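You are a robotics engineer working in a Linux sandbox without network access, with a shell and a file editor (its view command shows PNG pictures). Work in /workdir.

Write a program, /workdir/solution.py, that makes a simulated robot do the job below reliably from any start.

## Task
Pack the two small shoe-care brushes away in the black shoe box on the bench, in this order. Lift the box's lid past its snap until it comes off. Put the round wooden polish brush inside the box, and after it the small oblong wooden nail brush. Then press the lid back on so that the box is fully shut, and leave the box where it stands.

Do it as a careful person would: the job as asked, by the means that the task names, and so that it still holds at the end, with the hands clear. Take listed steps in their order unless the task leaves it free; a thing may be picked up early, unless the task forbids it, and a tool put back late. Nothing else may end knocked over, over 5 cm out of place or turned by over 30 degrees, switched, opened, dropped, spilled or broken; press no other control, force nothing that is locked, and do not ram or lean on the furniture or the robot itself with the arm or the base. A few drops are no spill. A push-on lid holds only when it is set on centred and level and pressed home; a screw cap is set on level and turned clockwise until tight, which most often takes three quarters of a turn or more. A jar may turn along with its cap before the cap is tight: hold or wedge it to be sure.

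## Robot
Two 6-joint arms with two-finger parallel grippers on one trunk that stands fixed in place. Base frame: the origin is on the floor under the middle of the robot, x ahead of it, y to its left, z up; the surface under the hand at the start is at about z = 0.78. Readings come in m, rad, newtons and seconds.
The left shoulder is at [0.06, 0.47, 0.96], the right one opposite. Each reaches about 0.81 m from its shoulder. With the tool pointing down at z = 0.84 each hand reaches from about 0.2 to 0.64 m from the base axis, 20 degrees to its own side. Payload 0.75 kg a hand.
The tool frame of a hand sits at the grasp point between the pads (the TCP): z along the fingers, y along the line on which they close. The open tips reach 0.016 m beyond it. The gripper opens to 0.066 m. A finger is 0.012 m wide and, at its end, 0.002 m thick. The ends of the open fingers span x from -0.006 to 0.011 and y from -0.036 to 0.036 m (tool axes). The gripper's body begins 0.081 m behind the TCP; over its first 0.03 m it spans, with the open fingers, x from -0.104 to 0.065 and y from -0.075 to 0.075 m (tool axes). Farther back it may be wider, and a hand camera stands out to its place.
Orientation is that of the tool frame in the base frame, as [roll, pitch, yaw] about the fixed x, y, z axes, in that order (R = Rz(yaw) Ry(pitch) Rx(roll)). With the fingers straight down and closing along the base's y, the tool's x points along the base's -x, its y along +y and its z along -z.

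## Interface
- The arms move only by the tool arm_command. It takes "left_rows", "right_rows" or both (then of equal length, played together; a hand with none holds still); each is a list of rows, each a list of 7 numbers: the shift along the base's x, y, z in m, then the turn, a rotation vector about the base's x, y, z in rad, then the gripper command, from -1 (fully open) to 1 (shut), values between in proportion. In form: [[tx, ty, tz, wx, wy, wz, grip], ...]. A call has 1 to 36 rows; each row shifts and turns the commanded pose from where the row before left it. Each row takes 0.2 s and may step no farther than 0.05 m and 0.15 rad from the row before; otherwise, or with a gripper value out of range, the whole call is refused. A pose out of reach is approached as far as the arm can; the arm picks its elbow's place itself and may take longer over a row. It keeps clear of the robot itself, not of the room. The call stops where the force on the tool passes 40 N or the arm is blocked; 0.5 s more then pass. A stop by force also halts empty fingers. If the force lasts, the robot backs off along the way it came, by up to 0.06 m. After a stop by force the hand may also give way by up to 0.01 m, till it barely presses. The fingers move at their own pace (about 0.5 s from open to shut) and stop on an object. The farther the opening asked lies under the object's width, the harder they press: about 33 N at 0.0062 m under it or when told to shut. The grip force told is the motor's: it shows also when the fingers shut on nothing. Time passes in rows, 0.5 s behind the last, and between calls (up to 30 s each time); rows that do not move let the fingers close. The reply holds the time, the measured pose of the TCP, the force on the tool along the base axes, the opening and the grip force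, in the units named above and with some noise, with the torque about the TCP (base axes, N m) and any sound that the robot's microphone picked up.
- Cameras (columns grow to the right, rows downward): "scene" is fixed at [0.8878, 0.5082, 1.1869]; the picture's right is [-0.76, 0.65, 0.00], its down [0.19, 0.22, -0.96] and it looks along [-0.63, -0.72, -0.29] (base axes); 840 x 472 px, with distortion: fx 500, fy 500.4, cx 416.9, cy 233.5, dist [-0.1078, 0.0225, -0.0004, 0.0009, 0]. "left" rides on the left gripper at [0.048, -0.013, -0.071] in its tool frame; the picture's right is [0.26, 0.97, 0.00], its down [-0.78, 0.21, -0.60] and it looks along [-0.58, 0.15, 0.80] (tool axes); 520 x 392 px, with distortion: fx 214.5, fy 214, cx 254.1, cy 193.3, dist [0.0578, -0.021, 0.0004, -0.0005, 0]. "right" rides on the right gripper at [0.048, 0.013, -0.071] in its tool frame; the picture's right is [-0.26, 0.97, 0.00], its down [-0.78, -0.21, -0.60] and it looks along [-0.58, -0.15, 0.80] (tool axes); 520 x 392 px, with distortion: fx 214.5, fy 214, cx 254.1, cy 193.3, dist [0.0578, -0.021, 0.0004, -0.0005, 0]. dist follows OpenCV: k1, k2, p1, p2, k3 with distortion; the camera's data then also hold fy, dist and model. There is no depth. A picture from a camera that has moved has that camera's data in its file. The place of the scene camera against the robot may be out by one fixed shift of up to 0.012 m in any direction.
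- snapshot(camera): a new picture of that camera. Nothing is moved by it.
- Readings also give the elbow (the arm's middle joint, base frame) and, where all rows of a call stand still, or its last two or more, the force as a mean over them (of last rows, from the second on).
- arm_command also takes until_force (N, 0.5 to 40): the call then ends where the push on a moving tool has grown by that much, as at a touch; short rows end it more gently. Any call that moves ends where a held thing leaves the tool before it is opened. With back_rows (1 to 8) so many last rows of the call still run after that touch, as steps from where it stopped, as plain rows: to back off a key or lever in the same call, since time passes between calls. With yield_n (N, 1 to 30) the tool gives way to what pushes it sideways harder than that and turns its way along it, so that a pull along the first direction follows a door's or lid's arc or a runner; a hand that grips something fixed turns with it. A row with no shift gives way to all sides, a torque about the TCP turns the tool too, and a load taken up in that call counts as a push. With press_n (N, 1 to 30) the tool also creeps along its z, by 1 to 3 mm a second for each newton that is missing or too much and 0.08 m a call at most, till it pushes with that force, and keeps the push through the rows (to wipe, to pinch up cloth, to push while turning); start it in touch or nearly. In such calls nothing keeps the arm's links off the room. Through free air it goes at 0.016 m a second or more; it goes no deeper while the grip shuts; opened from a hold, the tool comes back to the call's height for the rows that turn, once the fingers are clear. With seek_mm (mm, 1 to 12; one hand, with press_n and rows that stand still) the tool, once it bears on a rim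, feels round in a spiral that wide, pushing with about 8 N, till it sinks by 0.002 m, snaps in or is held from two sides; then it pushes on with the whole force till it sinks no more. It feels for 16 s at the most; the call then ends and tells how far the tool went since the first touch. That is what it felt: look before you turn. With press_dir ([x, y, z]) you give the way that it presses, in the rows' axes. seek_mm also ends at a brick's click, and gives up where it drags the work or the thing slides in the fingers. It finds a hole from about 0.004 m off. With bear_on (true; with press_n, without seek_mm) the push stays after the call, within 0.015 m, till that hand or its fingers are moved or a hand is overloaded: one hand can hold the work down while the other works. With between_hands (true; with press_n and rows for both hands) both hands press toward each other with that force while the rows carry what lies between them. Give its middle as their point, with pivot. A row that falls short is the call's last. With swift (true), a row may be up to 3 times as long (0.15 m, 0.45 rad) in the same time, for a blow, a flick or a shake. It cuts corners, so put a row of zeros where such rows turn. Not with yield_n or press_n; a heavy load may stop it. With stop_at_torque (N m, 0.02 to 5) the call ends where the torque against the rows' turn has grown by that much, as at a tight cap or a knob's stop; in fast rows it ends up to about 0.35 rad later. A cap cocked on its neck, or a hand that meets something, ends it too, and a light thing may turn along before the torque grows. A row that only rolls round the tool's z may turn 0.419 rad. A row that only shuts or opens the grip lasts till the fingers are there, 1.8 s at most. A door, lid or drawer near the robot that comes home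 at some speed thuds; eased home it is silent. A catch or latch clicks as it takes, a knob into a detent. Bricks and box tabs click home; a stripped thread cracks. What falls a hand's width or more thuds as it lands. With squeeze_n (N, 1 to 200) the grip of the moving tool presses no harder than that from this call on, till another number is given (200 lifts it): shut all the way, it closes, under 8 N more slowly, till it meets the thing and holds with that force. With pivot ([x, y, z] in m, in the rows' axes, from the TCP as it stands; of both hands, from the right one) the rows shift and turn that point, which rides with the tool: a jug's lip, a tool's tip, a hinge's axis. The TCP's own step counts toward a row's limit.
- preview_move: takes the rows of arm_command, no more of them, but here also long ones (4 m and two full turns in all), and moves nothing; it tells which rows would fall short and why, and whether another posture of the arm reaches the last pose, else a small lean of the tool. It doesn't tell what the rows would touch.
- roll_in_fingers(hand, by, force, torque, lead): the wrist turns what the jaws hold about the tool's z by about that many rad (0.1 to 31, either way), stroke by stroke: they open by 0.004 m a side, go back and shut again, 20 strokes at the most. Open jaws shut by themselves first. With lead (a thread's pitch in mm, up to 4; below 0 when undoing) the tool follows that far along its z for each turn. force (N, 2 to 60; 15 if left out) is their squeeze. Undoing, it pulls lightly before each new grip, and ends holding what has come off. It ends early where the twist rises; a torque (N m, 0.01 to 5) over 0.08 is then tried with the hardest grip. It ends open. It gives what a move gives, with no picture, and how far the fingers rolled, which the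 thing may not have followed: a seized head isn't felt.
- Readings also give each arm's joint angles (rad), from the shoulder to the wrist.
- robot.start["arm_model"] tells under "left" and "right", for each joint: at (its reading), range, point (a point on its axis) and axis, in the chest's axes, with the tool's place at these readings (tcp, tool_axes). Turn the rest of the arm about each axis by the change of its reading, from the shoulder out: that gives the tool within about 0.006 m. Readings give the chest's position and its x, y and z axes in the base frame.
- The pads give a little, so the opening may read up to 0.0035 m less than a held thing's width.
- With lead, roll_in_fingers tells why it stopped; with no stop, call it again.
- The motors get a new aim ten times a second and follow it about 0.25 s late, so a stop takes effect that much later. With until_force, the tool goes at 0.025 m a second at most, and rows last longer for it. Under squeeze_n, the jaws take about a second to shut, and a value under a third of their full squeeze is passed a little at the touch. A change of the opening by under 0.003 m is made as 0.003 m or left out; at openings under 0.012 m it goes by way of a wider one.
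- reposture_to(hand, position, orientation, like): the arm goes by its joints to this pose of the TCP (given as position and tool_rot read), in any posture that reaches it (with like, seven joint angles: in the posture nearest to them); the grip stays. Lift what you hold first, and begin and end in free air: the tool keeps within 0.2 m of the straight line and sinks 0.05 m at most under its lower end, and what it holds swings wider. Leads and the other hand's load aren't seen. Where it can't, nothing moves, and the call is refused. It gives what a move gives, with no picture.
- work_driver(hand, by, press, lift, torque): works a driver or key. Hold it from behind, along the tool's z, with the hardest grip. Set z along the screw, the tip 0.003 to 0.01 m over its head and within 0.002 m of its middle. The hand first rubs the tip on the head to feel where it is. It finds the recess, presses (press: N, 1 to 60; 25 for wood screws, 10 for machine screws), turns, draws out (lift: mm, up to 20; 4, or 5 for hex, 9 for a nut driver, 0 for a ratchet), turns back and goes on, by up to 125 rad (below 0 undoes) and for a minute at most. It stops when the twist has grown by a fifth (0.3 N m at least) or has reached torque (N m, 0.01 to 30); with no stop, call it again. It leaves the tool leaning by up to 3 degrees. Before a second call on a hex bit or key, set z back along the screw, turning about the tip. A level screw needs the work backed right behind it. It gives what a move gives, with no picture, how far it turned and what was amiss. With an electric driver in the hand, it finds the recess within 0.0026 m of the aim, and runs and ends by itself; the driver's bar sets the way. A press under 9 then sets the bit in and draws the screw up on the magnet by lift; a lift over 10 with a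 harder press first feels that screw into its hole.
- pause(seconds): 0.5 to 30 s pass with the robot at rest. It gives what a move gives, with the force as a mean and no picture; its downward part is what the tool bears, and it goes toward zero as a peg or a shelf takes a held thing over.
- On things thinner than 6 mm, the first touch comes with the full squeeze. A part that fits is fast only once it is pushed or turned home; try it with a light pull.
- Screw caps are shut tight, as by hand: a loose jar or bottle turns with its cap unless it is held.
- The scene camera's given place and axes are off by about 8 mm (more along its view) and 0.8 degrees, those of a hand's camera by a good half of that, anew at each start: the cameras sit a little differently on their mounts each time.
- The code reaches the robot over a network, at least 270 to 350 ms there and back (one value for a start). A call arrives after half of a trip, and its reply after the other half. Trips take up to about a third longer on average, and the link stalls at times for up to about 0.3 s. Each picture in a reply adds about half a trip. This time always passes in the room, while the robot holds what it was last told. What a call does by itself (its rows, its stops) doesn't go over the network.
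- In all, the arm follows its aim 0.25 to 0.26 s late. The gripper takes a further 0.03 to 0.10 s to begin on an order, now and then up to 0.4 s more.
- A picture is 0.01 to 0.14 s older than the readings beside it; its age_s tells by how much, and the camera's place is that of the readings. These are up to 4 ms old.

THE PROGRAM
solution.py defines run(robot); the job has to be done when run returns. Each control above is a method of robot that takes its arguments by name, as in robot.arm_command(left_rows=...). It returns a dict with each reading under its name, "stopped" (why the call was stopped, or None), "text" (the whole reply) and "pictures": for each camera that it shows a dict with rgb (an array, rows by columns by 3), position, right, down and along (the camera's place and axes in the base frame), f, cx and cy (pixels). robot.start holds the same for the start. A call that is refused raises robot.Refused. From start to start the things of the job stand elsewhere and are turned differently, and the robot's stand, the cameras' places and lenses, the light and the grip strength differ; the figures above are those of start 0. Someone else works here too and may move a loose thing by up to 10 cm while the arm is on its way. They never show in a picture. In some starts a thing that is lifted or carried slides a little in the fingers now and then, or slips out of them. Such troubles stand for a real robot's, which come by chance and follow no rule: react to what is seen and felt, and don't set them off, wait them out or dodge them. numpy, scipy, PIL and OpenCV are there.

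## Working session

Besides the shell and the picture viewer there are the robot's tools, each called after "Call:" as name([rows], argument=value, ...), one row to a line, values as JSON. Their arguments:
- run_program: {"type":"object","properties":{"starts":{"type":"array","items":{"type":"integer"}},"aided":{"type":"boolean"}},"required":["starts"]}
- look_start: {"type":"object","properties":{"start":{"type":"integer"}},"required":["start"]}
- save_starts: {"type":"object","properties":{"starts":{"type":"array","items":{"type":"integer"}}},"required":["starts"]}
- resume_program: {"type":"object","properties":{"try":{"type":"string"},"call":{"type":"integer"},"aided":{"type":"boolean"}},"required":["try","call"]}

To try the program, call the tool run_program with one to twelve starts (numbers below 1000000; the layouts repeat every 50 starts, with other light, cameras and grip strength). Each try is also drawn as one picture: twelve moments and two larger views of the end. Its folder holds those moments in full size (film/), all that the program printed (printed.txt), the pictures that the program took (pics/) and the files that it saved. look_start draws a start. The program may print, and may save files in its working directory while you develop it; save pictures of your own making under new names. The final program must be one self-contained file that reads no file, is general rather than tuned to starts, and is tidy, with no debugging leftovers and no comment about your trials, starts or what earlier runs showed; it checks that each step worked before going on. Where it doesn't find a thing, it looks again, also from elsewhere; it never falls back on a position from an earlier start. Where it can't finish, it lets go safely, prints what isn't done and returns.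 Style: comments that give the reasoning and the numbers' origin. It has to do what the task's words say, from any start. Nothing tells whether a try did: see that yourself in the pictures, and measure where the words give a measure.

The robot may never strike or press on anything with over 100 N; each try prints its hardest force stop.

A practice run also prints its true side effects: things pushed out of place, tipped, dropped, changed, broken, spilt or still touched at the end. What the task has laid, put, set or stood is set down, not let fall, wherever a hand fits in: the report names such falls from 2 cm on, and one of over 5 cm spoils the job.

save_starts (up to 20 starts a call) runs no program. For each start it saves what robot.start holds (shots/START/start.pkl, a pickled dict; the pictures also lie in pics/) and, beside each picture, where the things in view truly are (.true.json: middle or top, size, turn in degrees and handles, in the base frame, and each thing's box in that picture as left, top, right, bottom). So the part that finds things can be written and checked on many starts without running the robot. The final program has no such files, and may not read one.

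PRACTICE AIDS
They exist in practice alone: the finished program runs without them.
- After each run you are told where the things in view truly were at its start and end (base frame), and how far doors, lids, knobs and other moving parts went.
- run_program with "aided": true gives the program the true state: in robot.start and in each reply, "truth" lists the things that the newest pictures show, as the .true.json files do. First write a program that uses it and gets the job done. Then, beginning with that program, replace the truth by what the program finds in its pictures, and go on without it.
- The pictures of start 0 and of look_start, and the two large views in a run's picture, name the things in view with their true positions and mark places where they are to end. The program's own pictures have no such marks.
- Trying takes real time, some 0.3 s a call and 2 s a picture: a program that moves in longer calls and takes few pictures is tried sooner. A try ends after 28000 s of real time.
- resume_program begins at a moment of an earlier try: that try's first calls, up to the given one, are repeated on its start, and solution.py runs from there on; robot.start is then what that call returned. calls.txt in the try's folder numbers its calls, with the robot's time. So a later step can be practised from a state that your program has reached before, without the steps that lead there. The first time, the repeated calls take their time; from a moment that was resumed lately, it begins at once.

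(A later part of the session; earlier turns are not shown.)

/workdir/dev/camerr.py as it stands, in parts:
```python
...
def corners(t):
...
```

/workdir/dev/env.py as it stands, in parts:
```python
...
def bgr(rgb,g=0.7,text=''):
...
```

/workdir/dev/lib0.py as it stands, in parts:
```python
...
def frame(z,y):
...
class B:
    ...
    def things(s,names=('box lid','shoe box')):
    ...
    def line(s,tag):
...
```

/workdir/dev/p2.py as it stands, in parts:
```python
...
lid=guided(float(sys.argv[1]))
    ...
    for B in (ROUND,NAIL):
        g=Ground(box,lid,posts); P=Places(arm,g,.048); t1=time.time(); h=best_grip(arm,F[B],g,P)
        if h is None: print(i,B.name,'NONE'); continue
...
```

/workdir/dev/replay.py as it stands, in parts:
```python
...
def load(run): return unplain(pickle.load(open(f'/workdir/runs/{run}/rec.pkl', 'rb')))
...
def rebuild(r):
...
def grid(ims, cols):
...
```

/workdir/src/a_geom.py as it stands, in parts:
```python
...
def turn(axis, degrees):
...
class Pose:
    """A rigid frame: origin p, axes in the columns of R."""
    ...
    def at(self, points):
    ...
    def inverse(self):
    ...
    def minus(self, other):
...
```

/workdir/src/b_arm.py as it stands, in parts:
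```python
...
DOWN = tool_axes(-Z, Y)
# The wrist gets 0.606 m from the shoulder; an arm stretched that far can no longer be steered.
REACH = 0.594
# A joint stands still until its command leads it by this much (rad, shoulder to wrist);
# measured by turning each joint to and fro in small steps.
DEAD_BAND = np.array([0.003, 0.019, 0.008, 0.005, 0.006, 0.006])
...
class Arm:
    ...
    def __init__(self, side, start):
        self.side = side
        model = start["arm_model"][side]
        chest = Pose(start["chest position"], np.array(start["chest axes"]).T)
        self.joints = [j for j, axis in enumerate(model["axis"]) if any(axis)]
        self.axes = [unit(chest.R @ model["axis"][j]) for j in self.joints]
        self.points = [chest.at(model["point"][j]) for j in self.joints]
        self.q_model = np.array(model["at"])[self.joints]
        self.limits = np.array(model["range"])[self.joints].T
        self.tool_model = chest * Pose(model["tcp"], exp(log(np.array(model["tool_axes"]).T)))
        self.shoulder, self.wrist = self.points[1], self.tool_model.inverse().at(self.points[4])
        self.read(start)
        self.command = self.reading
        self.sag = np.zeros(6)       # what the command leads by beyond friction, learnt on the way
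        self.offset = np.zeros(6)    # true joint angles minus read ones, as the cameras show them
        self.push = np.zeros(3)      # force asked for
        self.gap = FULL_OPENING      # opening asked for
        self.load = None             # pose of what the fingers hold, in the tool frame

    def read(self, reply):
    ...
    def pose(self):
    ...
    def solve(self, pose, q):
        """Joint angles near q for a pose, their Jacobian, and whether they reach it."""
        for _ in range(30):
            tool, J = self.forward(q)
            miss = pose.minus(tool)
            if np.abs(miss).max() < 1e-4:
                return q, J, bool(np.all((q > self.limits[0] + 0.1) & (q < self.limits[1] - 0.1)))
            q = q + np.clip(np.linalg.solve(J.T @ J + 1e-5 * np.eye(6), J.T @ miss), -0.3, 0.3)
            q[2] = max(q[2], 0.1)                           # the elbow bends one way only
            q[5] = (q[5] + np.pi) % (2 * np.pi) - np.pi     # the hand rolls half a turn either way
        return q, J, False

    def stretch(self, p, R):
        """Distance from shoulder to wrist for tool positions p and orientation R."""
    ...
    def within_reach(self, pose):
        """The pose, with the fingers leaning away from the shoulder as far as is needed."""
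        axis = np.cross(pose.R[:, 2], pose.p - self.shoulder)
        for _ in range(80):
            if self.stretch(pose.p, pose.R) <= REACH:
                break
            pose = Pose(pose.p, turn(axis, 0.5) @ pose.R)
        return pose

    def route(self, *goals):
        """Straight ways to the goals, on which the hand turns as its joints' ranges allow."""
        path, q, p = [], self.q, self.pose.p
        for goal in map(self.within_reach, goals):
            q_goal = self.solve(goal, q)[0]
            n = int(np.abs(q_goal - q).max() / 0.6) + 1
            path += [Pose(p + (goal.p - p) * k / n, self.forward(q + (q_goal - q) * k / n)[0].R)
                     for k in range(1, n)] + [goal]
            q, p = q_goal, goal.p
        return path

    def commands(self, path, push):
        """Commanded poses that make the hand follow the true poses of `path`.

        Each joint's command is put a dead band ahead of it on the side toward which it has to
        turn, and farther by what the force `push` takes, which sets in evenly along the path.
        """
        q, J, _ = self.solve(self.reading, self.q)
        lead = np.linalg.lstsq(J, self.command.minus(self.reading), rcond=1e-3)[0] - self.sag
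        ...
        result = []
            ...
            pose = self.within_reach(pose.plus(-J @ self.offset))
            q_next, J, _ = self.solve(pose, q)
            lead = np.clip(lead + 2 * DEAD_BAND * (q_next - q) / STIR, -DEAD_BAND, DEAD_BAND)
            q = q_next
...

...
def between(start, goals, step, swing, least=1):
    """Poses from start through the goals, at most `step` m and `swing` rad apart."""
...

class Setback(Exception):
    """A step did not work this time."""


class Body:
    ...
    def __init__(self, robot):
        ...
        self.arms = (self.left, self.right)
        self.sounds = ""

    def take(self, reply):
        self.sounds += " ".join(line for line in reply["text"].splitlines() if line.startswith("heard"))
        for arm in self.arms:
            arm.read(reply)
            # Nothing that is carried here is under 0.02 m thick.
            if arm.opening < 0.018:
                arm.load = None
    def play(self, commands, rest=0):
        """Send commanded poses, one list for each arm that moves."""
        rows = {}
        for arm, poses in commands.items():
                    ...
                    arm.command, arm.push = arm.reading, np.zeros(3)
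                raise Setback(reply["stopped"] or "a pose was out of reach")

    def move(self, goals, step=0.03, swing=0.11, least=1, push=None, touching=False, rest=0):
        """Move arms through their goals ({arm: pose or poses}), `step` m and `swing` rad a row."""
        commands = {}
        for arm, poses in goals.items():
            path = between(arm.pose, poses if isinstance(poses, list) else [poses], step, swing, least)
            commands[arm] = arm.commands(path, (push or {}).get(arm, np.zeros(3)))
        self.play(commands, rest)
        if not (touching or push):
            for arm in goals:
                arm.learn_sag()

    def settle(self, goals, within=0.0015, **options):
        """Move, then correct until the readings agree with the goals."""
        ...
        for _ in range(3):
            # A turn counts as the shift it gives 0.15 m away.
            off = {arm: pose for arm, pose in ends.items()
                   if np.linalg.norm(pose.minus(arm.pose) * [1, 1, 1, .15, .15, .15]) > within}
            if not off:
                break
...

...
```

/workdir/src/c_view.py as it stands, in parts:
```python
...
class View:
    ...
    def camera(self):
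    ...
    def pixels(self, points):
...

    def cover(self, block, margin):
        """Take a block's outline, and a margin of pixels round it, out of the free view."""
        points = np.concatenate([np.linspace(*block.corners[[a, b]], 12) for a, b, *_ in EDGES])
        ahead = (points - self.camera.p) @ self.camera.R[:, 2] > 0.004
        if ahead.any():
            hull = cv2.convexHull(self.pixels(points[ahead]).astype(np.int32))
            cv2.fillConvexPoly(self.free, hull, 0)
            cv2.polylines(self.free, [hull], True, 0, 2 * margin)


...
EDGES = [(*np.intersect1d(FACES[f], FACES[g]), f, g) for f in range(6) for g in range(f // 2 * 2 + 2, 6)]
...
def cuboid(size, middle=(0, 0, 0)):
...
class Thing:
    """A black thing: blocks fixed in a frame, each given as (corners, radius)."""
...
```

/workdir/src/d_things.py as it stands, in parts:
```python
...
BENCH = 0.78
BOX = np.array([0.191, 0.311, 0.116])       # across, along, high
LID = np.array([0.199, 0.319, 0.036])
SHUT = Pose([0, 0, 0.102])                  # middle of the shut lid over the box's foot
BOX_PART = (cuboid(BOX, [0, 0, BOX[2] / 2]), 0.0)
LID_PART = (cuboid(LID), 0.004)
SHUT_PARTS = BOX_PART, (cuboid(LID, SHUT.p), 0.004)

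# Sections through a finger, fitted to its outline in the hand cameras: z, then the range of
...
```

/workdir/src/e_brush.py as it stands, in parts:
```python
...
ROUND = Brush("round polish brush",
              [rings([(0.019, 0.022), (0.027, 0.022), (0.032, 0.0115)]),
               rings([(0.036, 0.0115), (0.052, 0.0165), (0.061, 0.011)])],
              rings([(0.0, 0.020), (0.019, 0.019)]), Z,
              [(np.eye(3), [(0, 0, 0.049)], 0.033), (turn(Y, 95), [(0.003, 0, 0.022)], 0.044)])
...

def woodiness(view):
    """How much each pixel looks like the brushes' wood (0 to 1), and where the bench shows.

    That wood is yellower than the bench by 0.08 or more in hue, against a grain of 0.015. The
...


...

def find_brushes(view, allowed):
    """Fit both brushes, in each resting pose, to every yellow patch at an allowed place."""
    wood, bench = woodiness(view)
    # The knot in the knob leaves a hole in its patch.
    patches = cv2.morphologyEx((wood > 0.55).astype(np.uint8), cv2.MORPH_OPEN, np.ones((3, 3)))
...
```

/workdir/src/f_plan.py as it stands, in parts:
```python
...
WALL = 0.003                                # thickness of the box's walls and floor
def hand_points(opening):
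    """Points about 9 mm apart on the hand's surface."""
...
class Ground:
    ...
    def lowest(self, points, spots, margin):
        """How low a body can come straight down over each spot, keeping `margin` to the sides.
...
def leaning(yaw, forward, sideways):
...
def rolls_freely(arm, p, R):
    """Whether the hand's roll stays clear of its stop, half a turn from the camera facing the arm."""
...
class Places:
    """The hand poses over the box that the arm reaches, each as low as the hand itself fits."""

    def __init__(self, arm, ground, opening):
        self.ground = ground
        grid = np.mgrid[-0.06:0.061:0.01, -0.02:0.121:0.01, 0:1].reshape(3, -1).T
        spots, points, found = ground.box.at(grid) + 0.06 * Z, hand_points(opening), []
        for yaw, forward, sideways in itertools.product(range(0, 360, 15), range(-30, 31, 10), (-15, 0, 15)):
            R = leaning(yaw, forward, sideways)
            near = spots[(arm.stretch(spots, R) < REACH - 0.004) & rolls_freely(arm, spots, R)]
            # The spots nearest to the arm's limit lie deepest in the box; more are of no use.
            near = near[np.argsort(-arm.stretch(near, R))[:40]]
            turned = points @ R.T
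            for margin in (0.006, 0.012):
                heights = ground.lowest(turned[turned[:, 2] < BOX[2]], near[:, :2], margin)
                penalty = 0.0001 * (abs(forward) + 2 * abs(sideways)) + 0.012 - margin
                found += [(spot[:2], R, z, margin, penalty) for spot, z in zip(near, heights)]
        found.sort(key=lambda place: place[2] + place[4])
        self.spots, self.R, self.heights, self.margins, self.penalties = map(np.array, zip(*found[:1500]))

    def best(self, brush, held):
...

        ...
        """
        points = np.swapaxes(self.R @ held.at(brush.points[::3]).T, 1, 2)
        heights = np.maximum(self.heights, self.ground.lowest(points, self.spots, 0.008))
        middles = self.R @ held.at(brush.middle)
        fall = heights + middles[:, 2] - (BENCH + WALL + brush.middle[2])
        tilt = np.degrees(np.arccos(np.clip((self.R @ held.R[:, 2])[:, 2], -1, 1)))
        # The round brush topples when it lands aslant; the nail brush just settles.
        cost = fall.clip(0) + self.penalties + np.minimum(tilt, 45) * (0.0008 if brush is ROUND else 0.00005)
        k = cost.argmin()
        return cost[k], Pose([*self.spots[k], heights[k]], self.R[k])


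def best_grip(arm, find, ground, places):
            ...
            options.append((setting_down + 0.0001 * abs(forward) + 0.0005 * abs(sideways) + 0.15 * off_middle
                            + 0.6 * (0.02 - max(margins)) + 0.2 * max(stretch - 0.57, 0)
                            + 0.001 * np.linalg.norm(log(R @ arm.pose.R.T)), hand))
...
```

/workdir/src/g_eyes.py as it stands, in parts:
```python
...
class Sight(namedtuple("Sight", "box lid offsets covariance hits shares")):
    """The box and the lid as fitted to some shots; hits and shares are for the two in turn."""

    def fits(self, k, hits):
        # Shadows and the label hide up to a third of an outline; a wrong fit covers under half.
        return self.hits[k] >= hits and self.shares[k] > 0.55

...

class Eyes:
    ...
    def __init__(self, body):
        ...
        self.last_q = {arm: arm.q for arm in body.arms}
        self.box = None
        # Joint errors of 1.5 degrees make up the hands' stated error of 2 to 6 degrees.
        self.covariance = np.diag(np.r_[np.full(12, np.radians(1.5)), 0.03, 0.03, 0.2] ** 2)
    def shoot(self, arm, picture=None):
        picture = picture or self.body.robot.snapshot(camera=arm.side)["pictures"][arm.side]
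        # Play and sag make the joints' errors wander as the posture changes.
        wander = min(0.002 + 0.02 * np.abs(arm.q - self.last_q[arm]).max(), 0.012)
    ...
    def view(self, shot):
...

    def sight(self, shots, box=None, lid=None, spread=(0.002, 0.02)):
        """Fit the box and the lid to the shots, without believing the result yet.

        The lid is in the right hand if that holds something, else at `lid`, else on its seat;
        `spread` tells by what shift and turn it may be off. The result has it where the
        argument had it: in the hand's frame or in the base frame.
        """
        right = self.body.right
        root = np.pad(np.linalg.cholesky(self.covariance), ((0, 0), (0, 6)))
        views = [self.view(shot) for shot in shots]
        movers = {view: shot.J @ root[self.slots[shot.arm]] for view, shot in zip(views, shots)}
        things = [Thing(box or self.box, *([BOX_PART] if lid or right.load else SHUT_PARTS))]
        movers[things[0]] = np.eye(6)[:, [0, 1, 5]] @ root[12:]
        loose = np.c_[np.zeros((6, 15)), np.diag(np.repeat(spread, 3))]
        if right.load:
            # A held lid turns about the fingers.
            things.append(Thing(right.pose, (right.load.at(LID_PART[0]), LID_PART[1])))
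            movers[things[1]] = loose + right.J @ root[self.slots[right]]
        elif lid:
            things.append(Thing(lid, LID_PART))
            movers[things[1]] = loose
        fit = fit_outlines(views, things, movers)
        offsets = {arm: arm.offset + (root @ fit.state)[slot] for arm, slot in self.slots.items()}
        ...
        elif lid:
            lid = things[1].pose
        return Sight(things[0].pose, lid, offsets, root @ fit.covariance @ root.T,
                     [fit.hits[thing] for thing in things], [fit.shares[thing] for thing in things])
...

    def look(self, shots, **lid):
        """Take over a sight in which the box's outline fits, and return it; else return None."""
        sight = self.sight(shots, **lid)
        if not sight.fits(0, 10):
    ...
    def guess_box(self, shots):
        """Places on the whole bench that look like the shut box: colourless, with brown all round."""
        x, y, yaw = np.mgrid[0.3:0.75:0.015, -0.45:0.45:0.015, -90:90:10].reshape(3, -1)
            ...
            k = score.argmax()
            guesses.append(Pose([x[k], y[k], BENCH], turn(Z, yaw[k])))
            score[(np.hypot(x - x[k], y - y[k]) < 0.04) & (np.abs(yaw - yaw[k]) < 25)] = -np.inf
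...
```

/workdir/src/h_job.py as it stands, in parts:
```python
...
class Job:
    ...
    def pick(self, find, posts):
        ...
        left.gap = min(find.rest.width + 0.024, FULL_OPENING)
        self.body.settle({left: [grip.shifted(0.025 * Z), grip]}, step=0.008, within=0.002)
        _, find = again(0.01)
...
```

View /workdir/dev/o.png

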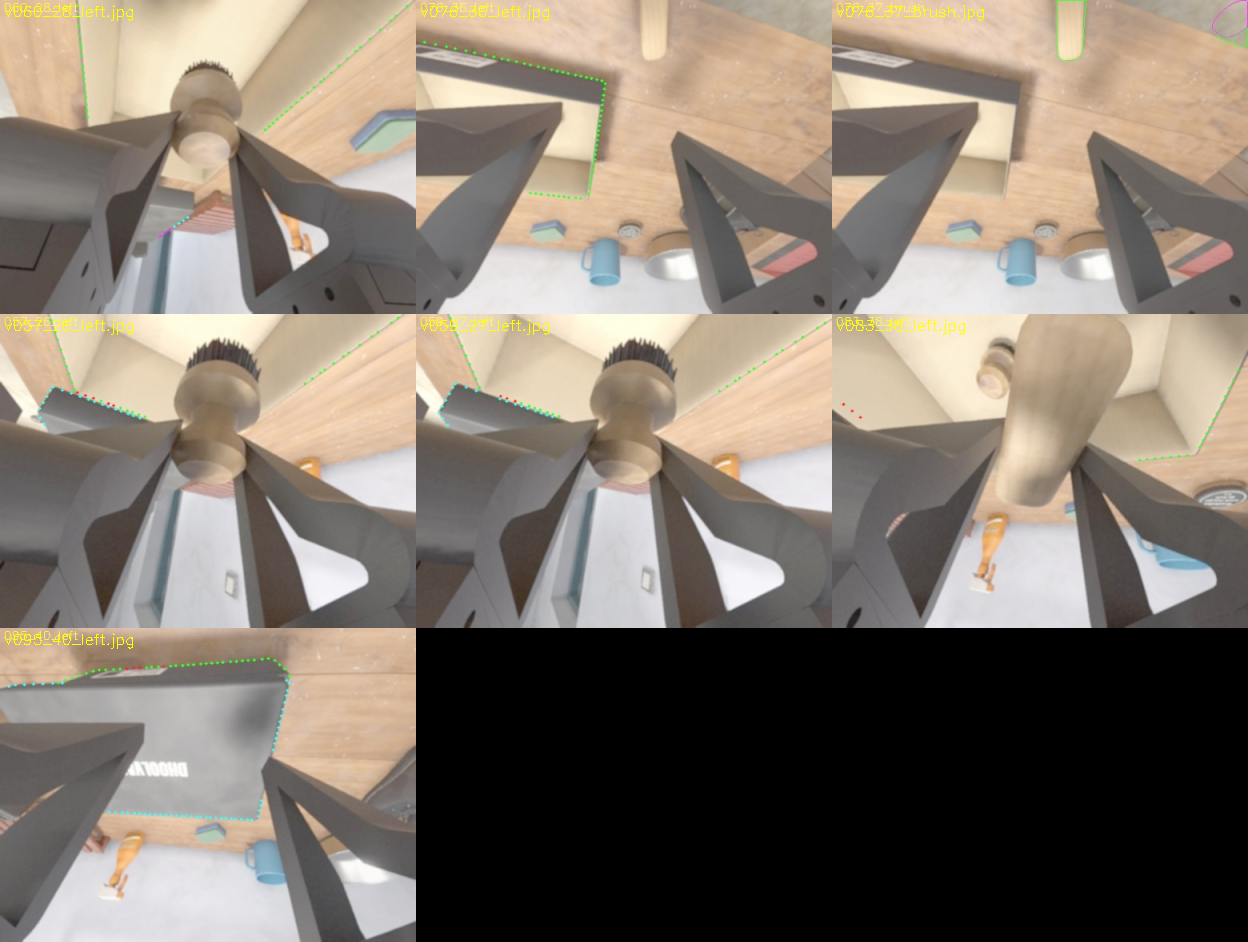

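```bash
cd /workdir; cat > dev/t2.py <<'E'
exec(open('/workdir/dev/replay.py').read())
ims=[]
for run,n in (('019_start12',83),('019_start12',87),('019_start1',60)):
    r=[x for x in load(run) if x['n']==n][0]; e,shots,k=rebuild(r); v=e.view(shots[0])
    red,g,b=np.moveaxis(v.rgb,-1,0); sat=1-b/(red+1)
    f=lambda a,lo,hi: cv2.applyColorMap((np.clip((a-lo)/(hi-lo),0,1)*255).astype(np.uint8),cv2.COLORMAP_TURBO)[:260]
    ims+=[bgr(v.rgb,1)[:260],f(v.hue,.3,.9),f(sat,.1,.7)]
grid(ims,3)
E
python3 dev/t2.py
```

```text
(no output)
```

View /workdir/dev/o.png

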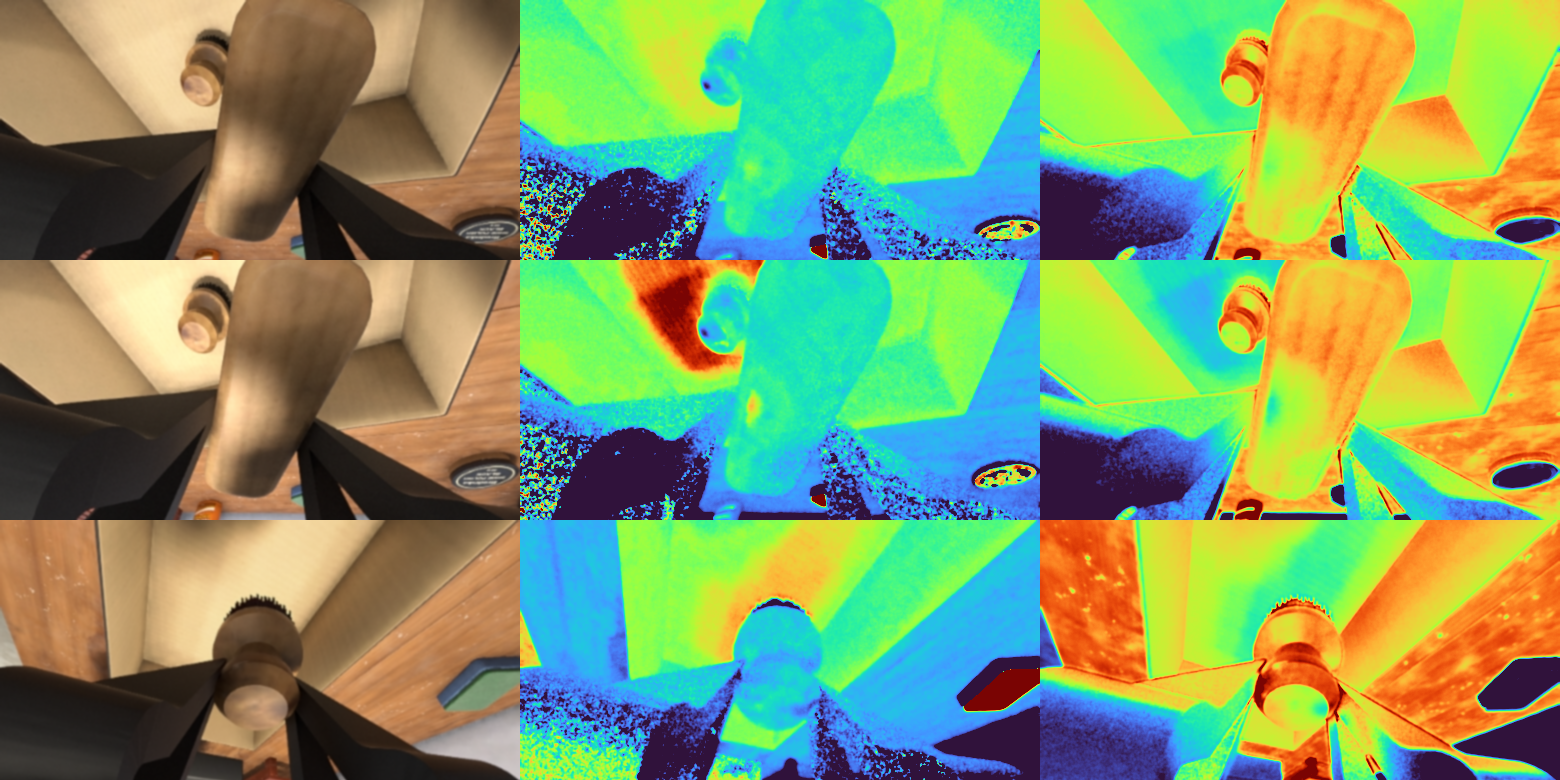

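```bash
cd /workdir; mkdir -p old && cp -r src old/src019 && python3 - <<'E'
def sub(path, *pairs):
    s=open(path).read()
    for a,b in pairs:
        assert s.count(a)==1,(path,a,s.count(a))
        s=s.replace(a,b)
    open(path,'w').write(s)

sub('src/b_arm.py',
('''# The wrist gets 0.606 m from the shoulder; an arm stretched that far can no longer be steered.
REACH = 0.594
''','''# The wrist gets 0.606 m from the shoulder; an arm stretched that far can no longer be steered.
# From EASY_REACH on, the elbow's friction reads as a force of 25 N and more.
REACH, EASY_REACH = 0.594, 0.575
'''),
('''        """Joint angles near q for a pose, their Jacobian, and whether they reach it."""
        for _ in range(30):
            tool, J = self.forward(q)
            miss = pose.minus(tool)
            if np.abs(miss).max() < 1e-4:
                return q, J, bool(np.all((q > self.limits[0] + 0.1) & (q < self.limits[1] - 0.1)))
            q = q + np.clip(np.linalg.solve(J.T @ J + 1e-5 * np.eye(6), J.T @ miss), -0.3, 0.3)
            q[2] = max(q[2], 0.1)                           # the elbow bends one way only
            q[5] = (q[5] + np.pi) % (2 * np.pi) - np.pi     # the hand rolls half a turn either way
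        return q, J, False
''','''        """Joint angles near q for a pose, and their Jacobian."""
        tool, J = self.forward(q)
        # The last joint takes up the roll first, or a large one would flip the wrist.
        R = tool.R.T @ pose.R
        q = q + np.eye(6)[5] * np.arctan2(R[1, 0] - R[0, 1], R[0, 0] + R[1, 1]) * (J[3:, 5] @ tool.R[:, 2])
        for _ in range(40):
            q[2] = max(q[2], 0.1)                           # the elbow bends one way only
            q[5] = (q[5] + np.pi) % (2 * np.pi) - np.pi     # the hand rolls half a turn either way
            tool, J = self.forward(q)
            miss = pose.minus(tool)
            if np.abs(miss).max() < 1e-4:
                break
            step = np.linalg.solve(J.T @ J + 1e-5 * np.eye(6), J.T @ miss)
            q += step * min(1, 0.3 / np.abs(step).max())
        return q, J
'''),
('''        self.limits = np.array(model["range"])[self.joints].T
''',''),
('''        axis = np.cross(pose.R[:, 2], pose.p - self.shoulder)
        for _ in range(80):
            if self.stretch(pose.p, pose.R) <= REACH:
''','''        # Only low down, among the things, is the way the hand leans worth a stretched arm.
        reach = np.interp(pose.p[2], [0.9, 0.97], [REACH, EASY_REACH])
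        axis = np.cross(pose.R[:, 2], pose.p - self.shoulder)
        for _ in range(120):
            if self.stretch(pose.p, pose.R) <= reach:
'''),
("n = int(np.abs(q_goal - q).max() / 0.6) + 1","n = int(np.abs(q_goal - q).max() / 0.4) + 1"),
("q, J, _ = self.solve(self.reading, self.q)","q, J = self.solve(self.reading, self.q)"),
("q_next, J, _ = self.solve(pose, q)","q_next, J = self.solve(pose, q)"),
('''        self.sounds = ""

    def take(self, reply):
        self.sounds += " ".join(line for line in reply["text"].splitlines() if line.startswith("heard"))
''','''        self.sounds = ""

    def listen(self, reply):
        self.sounds += " ".join(line for line in reply["text"].splitlines() if line.startswith("heard"))

    def take(self, reply):
        self.listen(reply)
'''),
('''        """Send commanded poses, one list for each arm that moves."""
''','''        """Send commanded poses, one list for each arm that moves; return why they stopped short."""
'''),
('''                raise Setback(reply["stopped"] or "a pose was out of reach")
''','''                return reply["stopped"] or "a pose was out of reach"
        return None
'''),
('''        commands = {}
        for arm, poses in goals.items():
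            path = between(arm.pose, poses if isinstance(poses, list) else [poses], step, swing, least)
            commands[arm] = arm.commands(path, (push or {}).get(arm, np.zeros(3)))
        self.play(commands, rest)
        if not (touching or push):
''','''        paths = {arm: between(arm.pose, poses if isinstance(poses, list) else [poses], step, swing, least)
                 for arm, poses in goals.items()}
        for restarts in itertools.count():
            stop = self.play({arm: arm.commands(path, (push or {}).get(arm, np.zeros(3)))
                              for arm, path in paths.items()}, rest)
            if not stop:
                break
            # A stretched arm's own friction can pass the force limit; a real load bears it up.
            friction = "force" in stop and any(arm.stretch(arm.pose.p, arm.pose.R) > EASY_REACH - 0.01
                                               and arm.force[2] < 20 for arm in goals)
            if push or not friction or restarts == 3:
                raise Setback(stop.split(";")[0])
            for arm, path in paths.items():
                paths[arm] = path[np.argmin([distance(pose, arm.pose) for pose in path]):]
        if not (touching or push):
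'''),
('''            # A turn counts as the shift it gives 0.15 m away.
            off = {arm: pose for arm, pose in ends.items()
                   if np.linalg.norm(pose.minus(arm.pose) * [1, 1, 1, .15, .15, .15]) > within}
''','''            off = {arm: pose for arm, pose in ends.items() if distance(pose, arm.pose) > within}
'''),
("within=0.0015","within=0.002"),
('''class Setback(Exception):''','''def distance(a, b):
    """How far two poses lie apart; a turn counts as the shift that it gives 0.15 m away."""
    return np.linalg.norm(a.minus(b) * [1, 1, 1, 0.15, 0.15, 0.15])


class Setback(Exception):'''),
)

sub('src/d_things.py',
('''SHUT = Pose([0, 0, 0.102])                  # middle of the shut lid over the box's foot
''','''SKIRT = 0.033                               # how far the lid goes down over the rim
SHUT = Pose([0, 0, 0.102])                  # middle of the shut lid over the box's foot
'''),
('''SHUT_PARTS = BOX_PART, (cuboid(LID, SHUT.p), 0.004)
''','''

def lid_part(pose):
    return pose.at(LID_PART[0]), LID_PART[1]


def astride(shift):
    """The lid slid to the right on the box: its left end stands on the long walls, its top rests
    on the right wall, and its long skirts hang down on either side and guide it."""
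    R = turn(X, np.degrees(np.arcsin(SKIRT / (LID[1] / 2 - shift + BOX[1] / 2))))
    return Pose([0, LID[1] / 2 - shift, BOX[2]] - R @ [0, LID[1] / 2, -LID[2] / 2], R)


def shift_of(lid):
    """How far the lid's left end lies to the right of its place on the shut box."""
    return LID[1] / 2 - lid.at([0, LID[1] / 2, -LID[2] / 2])[1]


def ends_down(lid):
    """Whether the lid's right and its left end hang down round the box, or stand on its rim."""
    return lid.at(LID_PART[0])[::2, 2].reshape(2, 2).max(0) < BOX[2] - SKIRT / 2

'''))

sub('src/g_eyes.py',
('''    """The box and the lid as fitted to some shots; hits and shares are for the two in turn."""''',
 '''    """The box and the lid as fitted to some shots; hits and shares are for the two in turn.

    The lid's pose is in the right hand's frame while that holds it, else in the box's frame.
    """'''),
('''        self.box = None
''','''        self.box, self.lid = None, SHUT
'''),
('''        picture = picture or self.body.robot.snapshot(camera=arm.side)["pictures"][arm.side]
''','''        if picture is None:
            reply = self.body.robot.snapshot(camera=arm.side)
            self.body.listen(reply)
            picture = reply["pictures"][arm.side]
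'''),
('''    def sight(self, shots, box=None, lid=None, spread=(0.002, 0.02)):
        """Fit the box and the lid to the shots, without believing the result yet.

        The lid is in the right hand if that holds something, else at `lid`, else on its seat;
        `spread` tells by what shift and turn it may be off. The result has it where the
        argument had it: in the hand's frame or in the base frame.
        """
        right = self.body.right
''','''    def sight(self, shots, box=None, lid=None):
        """Fit the box to the shots, without believing the result yet.

        The lid is fitted apart from the box if it is held, or if a guess `lid` is given.
        """
        right, box = self.body.right, box or self.box
'''),
('''        things = [Thing(box or self.box, *([BOX_PART] if lid or right.load else SHUT_PARTS))]
        movers[things[0]] = np.eye(6)[:, [0, 1, 5]] @ root[12:]
        loose = np.c_[np.zeros((6, 15)), np.diag(np.repeat(spread, 3))]
        if right.load:
            # A held lid turns about the fingers.
            things.append(Thing(right.pose, (right.load.at(LID_PART[0]), LID_PART[1])))
            movers[things[1]] = loose + right.J @ root[self.slots[right]]
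        elif lid:
            things.append(Thing(lid, LID_PART))
            movers[things[1]] = loose
''','''        things = [Thing(box, BOX_PART, *([] if lid or right.load else [lid_part(self.lid)]))]
        movers[things[0]] = np.eye(6)[:, [0, 1, 5]] @ root[12:]
        own = np.eye(21)[15:]
        if right.load:
            # A held lid hardly shifts or rolls in the fingers, but it droops and swings.
            things.append(Thing(right.pose, lid_part(right.load)))
            movers[things[1]] = (np.diag([0.002, 0.003, 0.002, 0.08, 0.015, 0.03]) @ own
                                 + right.J @ root[self.slots[right]])
        elif lid:
            things.append(Thing(box * lid, LID_PART))
            movers[things[1]] = np.diag([0.012, 0.015, 0.012, 0.07, 0.07, 0.05]) @ own + movers[things[0]]
'''),
("            lid = things[1].pose\n","            lid = things[0].pose.inverse() * things[1].pose\n"),
('''    def look(self, shots, **lid):''','''    def look(self, shots):'''),
("self.sight(shots, **lid)","self.sight(shots)"),
('''        """Places on the whole bench that look like the shut box: colourless, with brown all round."""''',
 '''        """Places for the box, from where on the whole bench the lid may be: colourless, with brown round it."""'''),
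("guesses.append(Pose([x[k], y[k], BENCH], turn(Z, yaw[k])))","guesses.append(Pose([x[k], y[k], BENCH], turn(Z, yaw[k])) * Pose(-self.lid.p * [1, 1, 0]))"),
)

sub('src/e_brush.py',
('''def woodiness(view):
    """How much each pixel looks like the brushes' wood (0 to 1), and where the bench shows.
''','''def wood_in_box(view):
    """How much each pixel looks like the brushes' wood (0 to 1), and where the card shows.

    That wood is redder and more saturated than the card round it, by 0.1 or so in each.
    """
    red, _, blue = np.moveaxis(view.rgb, -1, 0)
    brown = (view.brown > 0.3) & (view.free > 0)
    tint = np.clip(0.7 + (1 - blue / (red + 1)) - view.hue, 0, 1)
    card = cv2.medianBlur(np.where(brown, tint * 255, 128).astype(np.uint8), 91) / 255
    wood = (np.clip((tint - card) / 0.15, 0, 1) * brown).astype(np.float32)
    return cv2.GaussianBlur(wood, (0, 0), 0.7), brown & (wood < 0.6)


def wood_on_bench(view):
    """How much each pixel looks like the brushes' wood (0 to 1), and where the bench shows.
'''),
('''def find_brushes(view, allowed):
    """Fit both brushes, in each resting pose, to every yellow patch at an allowed place."""
    wood, bench = woodiness(view)
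''','''def find_brushes(view, woodiness, allowed):
    """Fit both brushes, in each resting pose, to every patch of wood at an allowed place."""
    wood, bench = woodiness(view)
'''))

sub('src/c_view.py',
('''    def cover(self, block, margin):
        """Take a block's outline, and a margin of pixels round it, out of the free view."""
        points = np.concatenate([np.linspace(*block.corners[[a, b]], 12) for a, b, *_ in EDGES])
        ahead = (points - self.camera.p) @ self.camera.R[:, 2] > 0.004
        if ahead.any():
            hull = cv2.convexHull(self.pixels(points[ahead]).astype(np.int32))
            cv2.fillConvexPoly(self.free, hull, 0)
            cv2.polylines(self.free, [hull], True, 0, 2 * margin)
''','''    def mask(self, corners, margin):
        """The pixels that a block with these corners takes up, with a margin of pixels round it."""
        points = np.concatenate([np.linspace(*corners[[a, b]], 12) for a, b, *_ in EDGES])
        ahead = (points - self.camera.p) @ self.camera.R[:, 2] > 0.004
        mask = np.zeros_like(self.free)
        if ahead.any():
            hull = cv2.convexHull(self.pixels(points[ahead]).astype(np.int32))
            cv2.fillConvexPoly(mask, hull, 1)
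            cv2.polylines(mask, [hull], True, 1, 2 * margin)
        return mask

    def cover(self, corners, margin):
        self.free &= 1 - self.mask(corners, margin)
'''))
s=open('src/g_eyes.py').read()
import re
s=re.sub(r'view\.cover\(Block\((.*)\), (\d)\)',r'view.cover(\1, \2)',s); open('src/g_eyes.py','w').write(s)

sub('src/f_plan.py',
('''    """The hand poses over the box that the arm reaches, each as low as the hand itself fits."""

    def __init__(self, arm, ground, opening):
        self.ground = ground
        grid = np.mgrid[-0.06:0.061:0.01, -0.02:0.121:0.01, 0:1].reshape(3, -1).T
        spots, points, found = ground.box.at(grid) + 0.06 * Z, hand_points(opening), []
        for yaw, forward, sideways in itertools.product(range(0, 360, 15), range(-30, 31, 10), (-15, 0, 15)):
            R = leaning(yaw, forward, sideways)
            near = spots[(arm.stretch(spots, R) < REACH - 0.004) & rolls_freely(arm, spots, R)]
            # The spots nearest to the arm's limit lie deepest in the box; more are of no use.
            near = near[np.argsort(-arm.stretch(near, R))[:40]]
            turned = points @ R.T
            for margin in (0.006, 0.012):
                heights = ground.lowest(turned[turned[:, 2] < BOX[2]], near[:, :2], margin)
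                penalty = 0.0001 * (abs(forward) + 2 * abs(sideways)) + 0.012 - margin
                found += [(spot[:2], R, z, margin, penalty) for spot, z in zip(near, heights)]
        found.sort(key=lambda place: place[2] + place[4])
        self.spots, self.R, self.heights, self.margins, self.penalties = map(np.array, zip(*found[:1500]))
''','''    """The hand poses in the box's open half that the arm reaches, each as low as the hand fits."""

    def __init__(self, arm, ground, opening):
        self.ground = ground
        grid = np.mgrid[-0.06:0.061:0.01, 0.03:0.131:0.01, 0:1].reshape(3, -1).T
        spots, points, found = ground.box.at(grid) + 0.06 * Z, hand_points(opening), []
        for yaw, forward, sideways in itertools.product(range(0, 360, 15), range(-40, 41, 10), (-20, -10, 0, 10, 20)):
            R = leaning(yaw, forward, sideways)
            near = spots[(arm.stretch(spots, R) < REACH - 0.004) & rolls_freely(arm, spots, R)]
            turned = points @ R.T
            awkward = 0.0001 * (abs(forward) + 2 * abs(sideways)) + 0.15 * (arm.stretch(near, R) - EASY_REACH).clip(0)
            for margin in (0.006, 0.012):
                heights = ground.lowest(turned[turned[:, 2] < 0.13], near[:, :2], margin)
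                found += [(spot[:2], R, z, charge + 0.012 - margin) for spot, z, charge in zip(near, heights, awkward)]
        found.sort(key=lambda place: place[2] + place[3])
        self.spots, self.R, self.heights, self.charges = map(np.array, zip(*found[:6000]))
'''),
('''        points = np.swapaxes(self.R @ held.at(brush.points[::3]).T, 1, 2)
        heights = np.maximum(self.heights, self.ground.lowest(points, self.spots, 0.008))
        middles = self.R @ held.at(brush.middle)
        fall = heights + middles[:, 2] - (BENCH + WALL + brush.middle[2])
        tilt = np.degrees(np.arccos(np.clip((self.R @ held.R[:, 2])[:, 2], -1, 1)))
        # The round brush topples when it lands aslant; the nail brush just settles.
        cost = fall.clip(0) + self.penalties + np.minimum(tilt, 45) * (0.0008 if brush is ROUND else 0.00005)
''','''        points = np.swapaxes(self.R @ held.at(brush.points[::3]).T, 1, 2)
        heights = np.maximum(self.heights, self.ground.lowest(points, self.spots, 0.008))
        middles = self.R @ held.at(brush.middle)
        fall = heights + middles[:, 2] - (BENCH + WALL + brush.middle[2])
        tilt = np.degrees(np.arccos(np.clip((self.R @ held.R[:, 2])[:, 2], -1, 1)))
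        # The round brush topples when it lands aslant; the nail brush just settles.
        cost = fall.clip(0) + self.charges + np.minimum(tilt, 45) * (0.0008 if brush is ROUND else 0.00005)
        if brush is ROUND:
            # The spot where the hand gets lowest is kept free for the flatter nail brush.
            cost += 0.4 * (0.07 - np.linalg.norm(self.spots + middles[:, :2] - self.spots[0], axis=1)).clip(0)
'''),
("+ 0.2 * max(stretch - 0.57, 0)","+ 0.4 * max(stretch - 0.57, 0)"),
)
E
sed -i 's/Places(arm,g,.048)/Places(arm,g,.048)/' dev/p2.py
(python3 dev/p2.py 0.027 1 12 3 2 4 7 0 5 14 10 > /tmp/a.txt &  python3 dev/p2.py 0.027 6 8 9 11 13 15 16 17 18 19 > /tmp/b.txt; wait); cat /tmp/a.txt /tmp/b.txt | sed -e 's/grip \[[^]]*\]//'
```

```text
1 [ 0.46 -0.05] round  lean10 off 0.000 place [-0.02   0.06   0.067] lean10 fall 0.007 gap 0.007 tilt 0 4.7 0.4s
1 [ 0.46 -0.05] nail   lean 0 off 0.028 place [-0.01   0.12   0.034] lean 0 fall 0.000 gap 0.000 tilt 0 4.3 1.4s
12 [ 0.46 -0.05] round  lean32 off 0.000 place [0.04  0.08  0.057] lean31 fall 0.002 gap 0.001 tilt 2 4.2 0.1s
12 [ 0.46 -0.05] nail   lean 0 off 0.015 place [-0.01   0.12   0.034] lean 0 fall 0.000 gap 0.000 tilt 0 4.3 1.5s
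3 [ 0.46 -0.1 ] round  lean32 off 0.000 place [0.04  0.08  0.057] lean31 fall 0.002 gap 0.001 tilt 2 2.8 0.1s
3 [ 0.46 -0.1 ] nail   lean 0 off 0.000 place [-0.04   0.09   0.046] lean22 fall 0.015 gap 0.001 tilt 22 2.7 1.2s
2 [ 0.46 -0.1 ] round  lean30 off 0.000 place [0.01  0.08  0.056] lean30 fall 0.000 gap 0.000 tilt 0 2.4 0.3s
2 [ 0.46 -0.1 ] nail   lean20 off 0.028 place [-0.03   0.12   0.054] lean 0 fall 0.011 gap -0.001 tilt 20 2.5 1.4s
4 [ 0.46 -0.05] round  lean30 off 0.000 place [0.01  0.08  0.056] lean30 fall 0.000 gap 0.000 tilt 0 4.2 0.2s
4 [ 0.46 -0.05] nail   lean10 off 0.028 place [-0.01   0.13   0.035] lean10 fall 0.000 gap 0.000 tilt 0 4.4 1.5s
7 [ 0.46 -0.05] round  lean10 off 0.000 place [-0.02   0.06   0.067] lean10 fall 0.007 gap 0.007 tilt 0 4.3 0.4s
7 [ 0.46 -0.05] nail   lean 0 off 0.028 place [-0.01   0.12   0.034] lean 0 fall 0.000 gap 0.000 tilt 0 4.4 0.7s
0 [ 0.51 -0.1 ] round  lean20 off 0.000 place [-0.03   0.1    0.068] lean20 fall 0.008 gap 0.008 tilt 0 1.6 0.4s
0 [ 0.51 -0.1 ] nail   lean30 off 0.015 place [0.04  0.1   0.065] lean28 fall 0.025 gap -0.000 tilt 54 1.5 0.4s
5 [ 0.51 -0.1 ] round  lean20 off 0.000 place [-0.03   0.1    0.068] lean20 fall 0.008 gap 0.008 tilt 0 1.5 0.4s
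5 [ 0.51 -0.1 ] nail   lean20 off 0.028 place [0.03  0.09  0.073] lean31 fall 0.024 gap -0.001 tilt 51 1.7 0.7s
14 [ 0.51 -0.15] round  lean32 off 0.000 place [-0.02   0.1    0.087] lean31 fall 0.031 gap 0.030 tilt 2 0.7 0.1s
14 [ 0.51 -0.15] nail   lean20 off 0.028 place [0.02 0.08 0.08] lean44 fall 0.030 gap 0.004 tilt 63 0.8 0.8s
10 [ 0.46 -0.1 ] round  lean30 off 0.000 place [0.01  0.08  0.056] lean30 fall 0.000 gap 0.000 tilt 0 2.8 0.3s
10 [ 0.46 -0.1 ] nail   lean23 off 0.028 place [-0.03   0.12   0.054] lean 0 fall 0.011 gap -0.002 tilt 23 2.6 0.4s
6 [ 0.51 -0.1 ] round  lean20 off 0.000 place [-0.03   0.1    0.068] lean20 fall 0.008 gap 0.008 tilt 0 1.6 0.3s
6 [ 0.51 -0.1 ] nail   lean30 off 0.028 place [0.01  0.08  0.083] lean31 fall 0.032 gap 0.006 tilt 61 1.6 0.7s
8 [ 0.46 -0.1 ] round  lean30 off 0.000 place [0.01  0.08  0.056] lean30 fall 0.000 gap 0.000 tilt 0 2.7 0.3s
8 [ 0.46 -0.1 ] nail   lean20 off 0.028 place [-0.03   0.12   0.054] lean 0 fall 0.011 gap -0.001 tilt 20 2.8 1.5s
9 [ 0.46 -0.05] round  lean10 off 0.000 place [-0.02   0.06   0.067] lean10 fall 0.007 gap 0.007 tilt 0 4.3 0.4s
9 [ 0.46 -0.05] nail   lean 0 off 0.028 place [-0.01   0.12   0.034] lean 0 fall 0.000 gap 0.000 tilt 0 4.4 1.3s
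11 [ 0.46 -0.1 ] round  lean30 off 0.000 place [0.01  0.08  0.056] lean30 fall 0.000 gap 0.000 tilt 0 2.9 0.3s
11 [ 0.46 -0.1 ] nail   lean20 off 0.028 place [-0.03   0.12   0.054] lean 0 fall 0.011 gap -0.001 tilt 20 2.8 1.6s
13 [ 0.46 -0.15] round  lean20 off 0.000 place [-0.03   0.1    0.068] lean20 fall 0.008 gap 0.008 tilt 0 1.2 0.3s
13 [ 0.46 -0.15] nail   lean30 off 0.028 place [0.02  0.08  0.081] lean31 fall 0.029 gap 0.003 tilt 61 1.3 0.4s
15 [ 0.46 -0.1 ] round  lean32 off 0.000 place [0.04  0.08  0.057] lean31 fall 0.002 gap 0.001 tilt 2 2.7 0.2s
15 [ 0.46 -0.1 ] nail   lean 0 off 0.000 place [-0.04   0.09   0.046] lean22 fall 0.015 gap 0.001 tilt 22 2.9 1.4s
16 [ 0.46 -0.1 ] round  lean 0 off 0.000 place [-0.03   0.12   0.059] lean 0 fall 0.000 gap 0.000 tilt 0 2.8 0.4s
16 [ 0.46 -0.1 ] nail   lean 0 off 0.015 place [0.04  0.09  0.054] lean22 fall 0.017 gap 0.004 tilt 22 2.8 0.7s
17 [ 0.51 -0.1 ] round  lean30 off 0.000 place [-0.03   0.1    0.068] lean20 fall 0.009 gap 0.006 tilt 10 1.6 0.2s
17 [ 0.51 -0.1 ] nail   lean10 off 0.028 place [0.02  0.08  0.071] lean31 fall 0.024 gap 0.002 tilt 41 1.6 1.2s
18 [ 0.46 -0.05] round  lean10 off 0.000 place [0.02  0.1   0.058] lean10 fall 0.000 gap 0.000 tilt 0 4.3 0.3s
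18 [ 0.46 -0.05] nail   lean10 off 0.028 place [0.02  0.12  0.045] lean 0 fall 0.006 gap -0.000 tilt 10 4.2 1.5s
19 [ 0.46 -0.15] round  lean30 off 0.000 place [-0.03   0.1    0.068] lean20 fall 0.009 gap 0.006 tilt 10 1.5 0.2s
19 [ 0.46 -0.15] nail   lean20 off 0.028 place [0.01  0.08  0.073] lean31 fall 0.024 gap -0.001 tilt 51 1.5 0.4s
```

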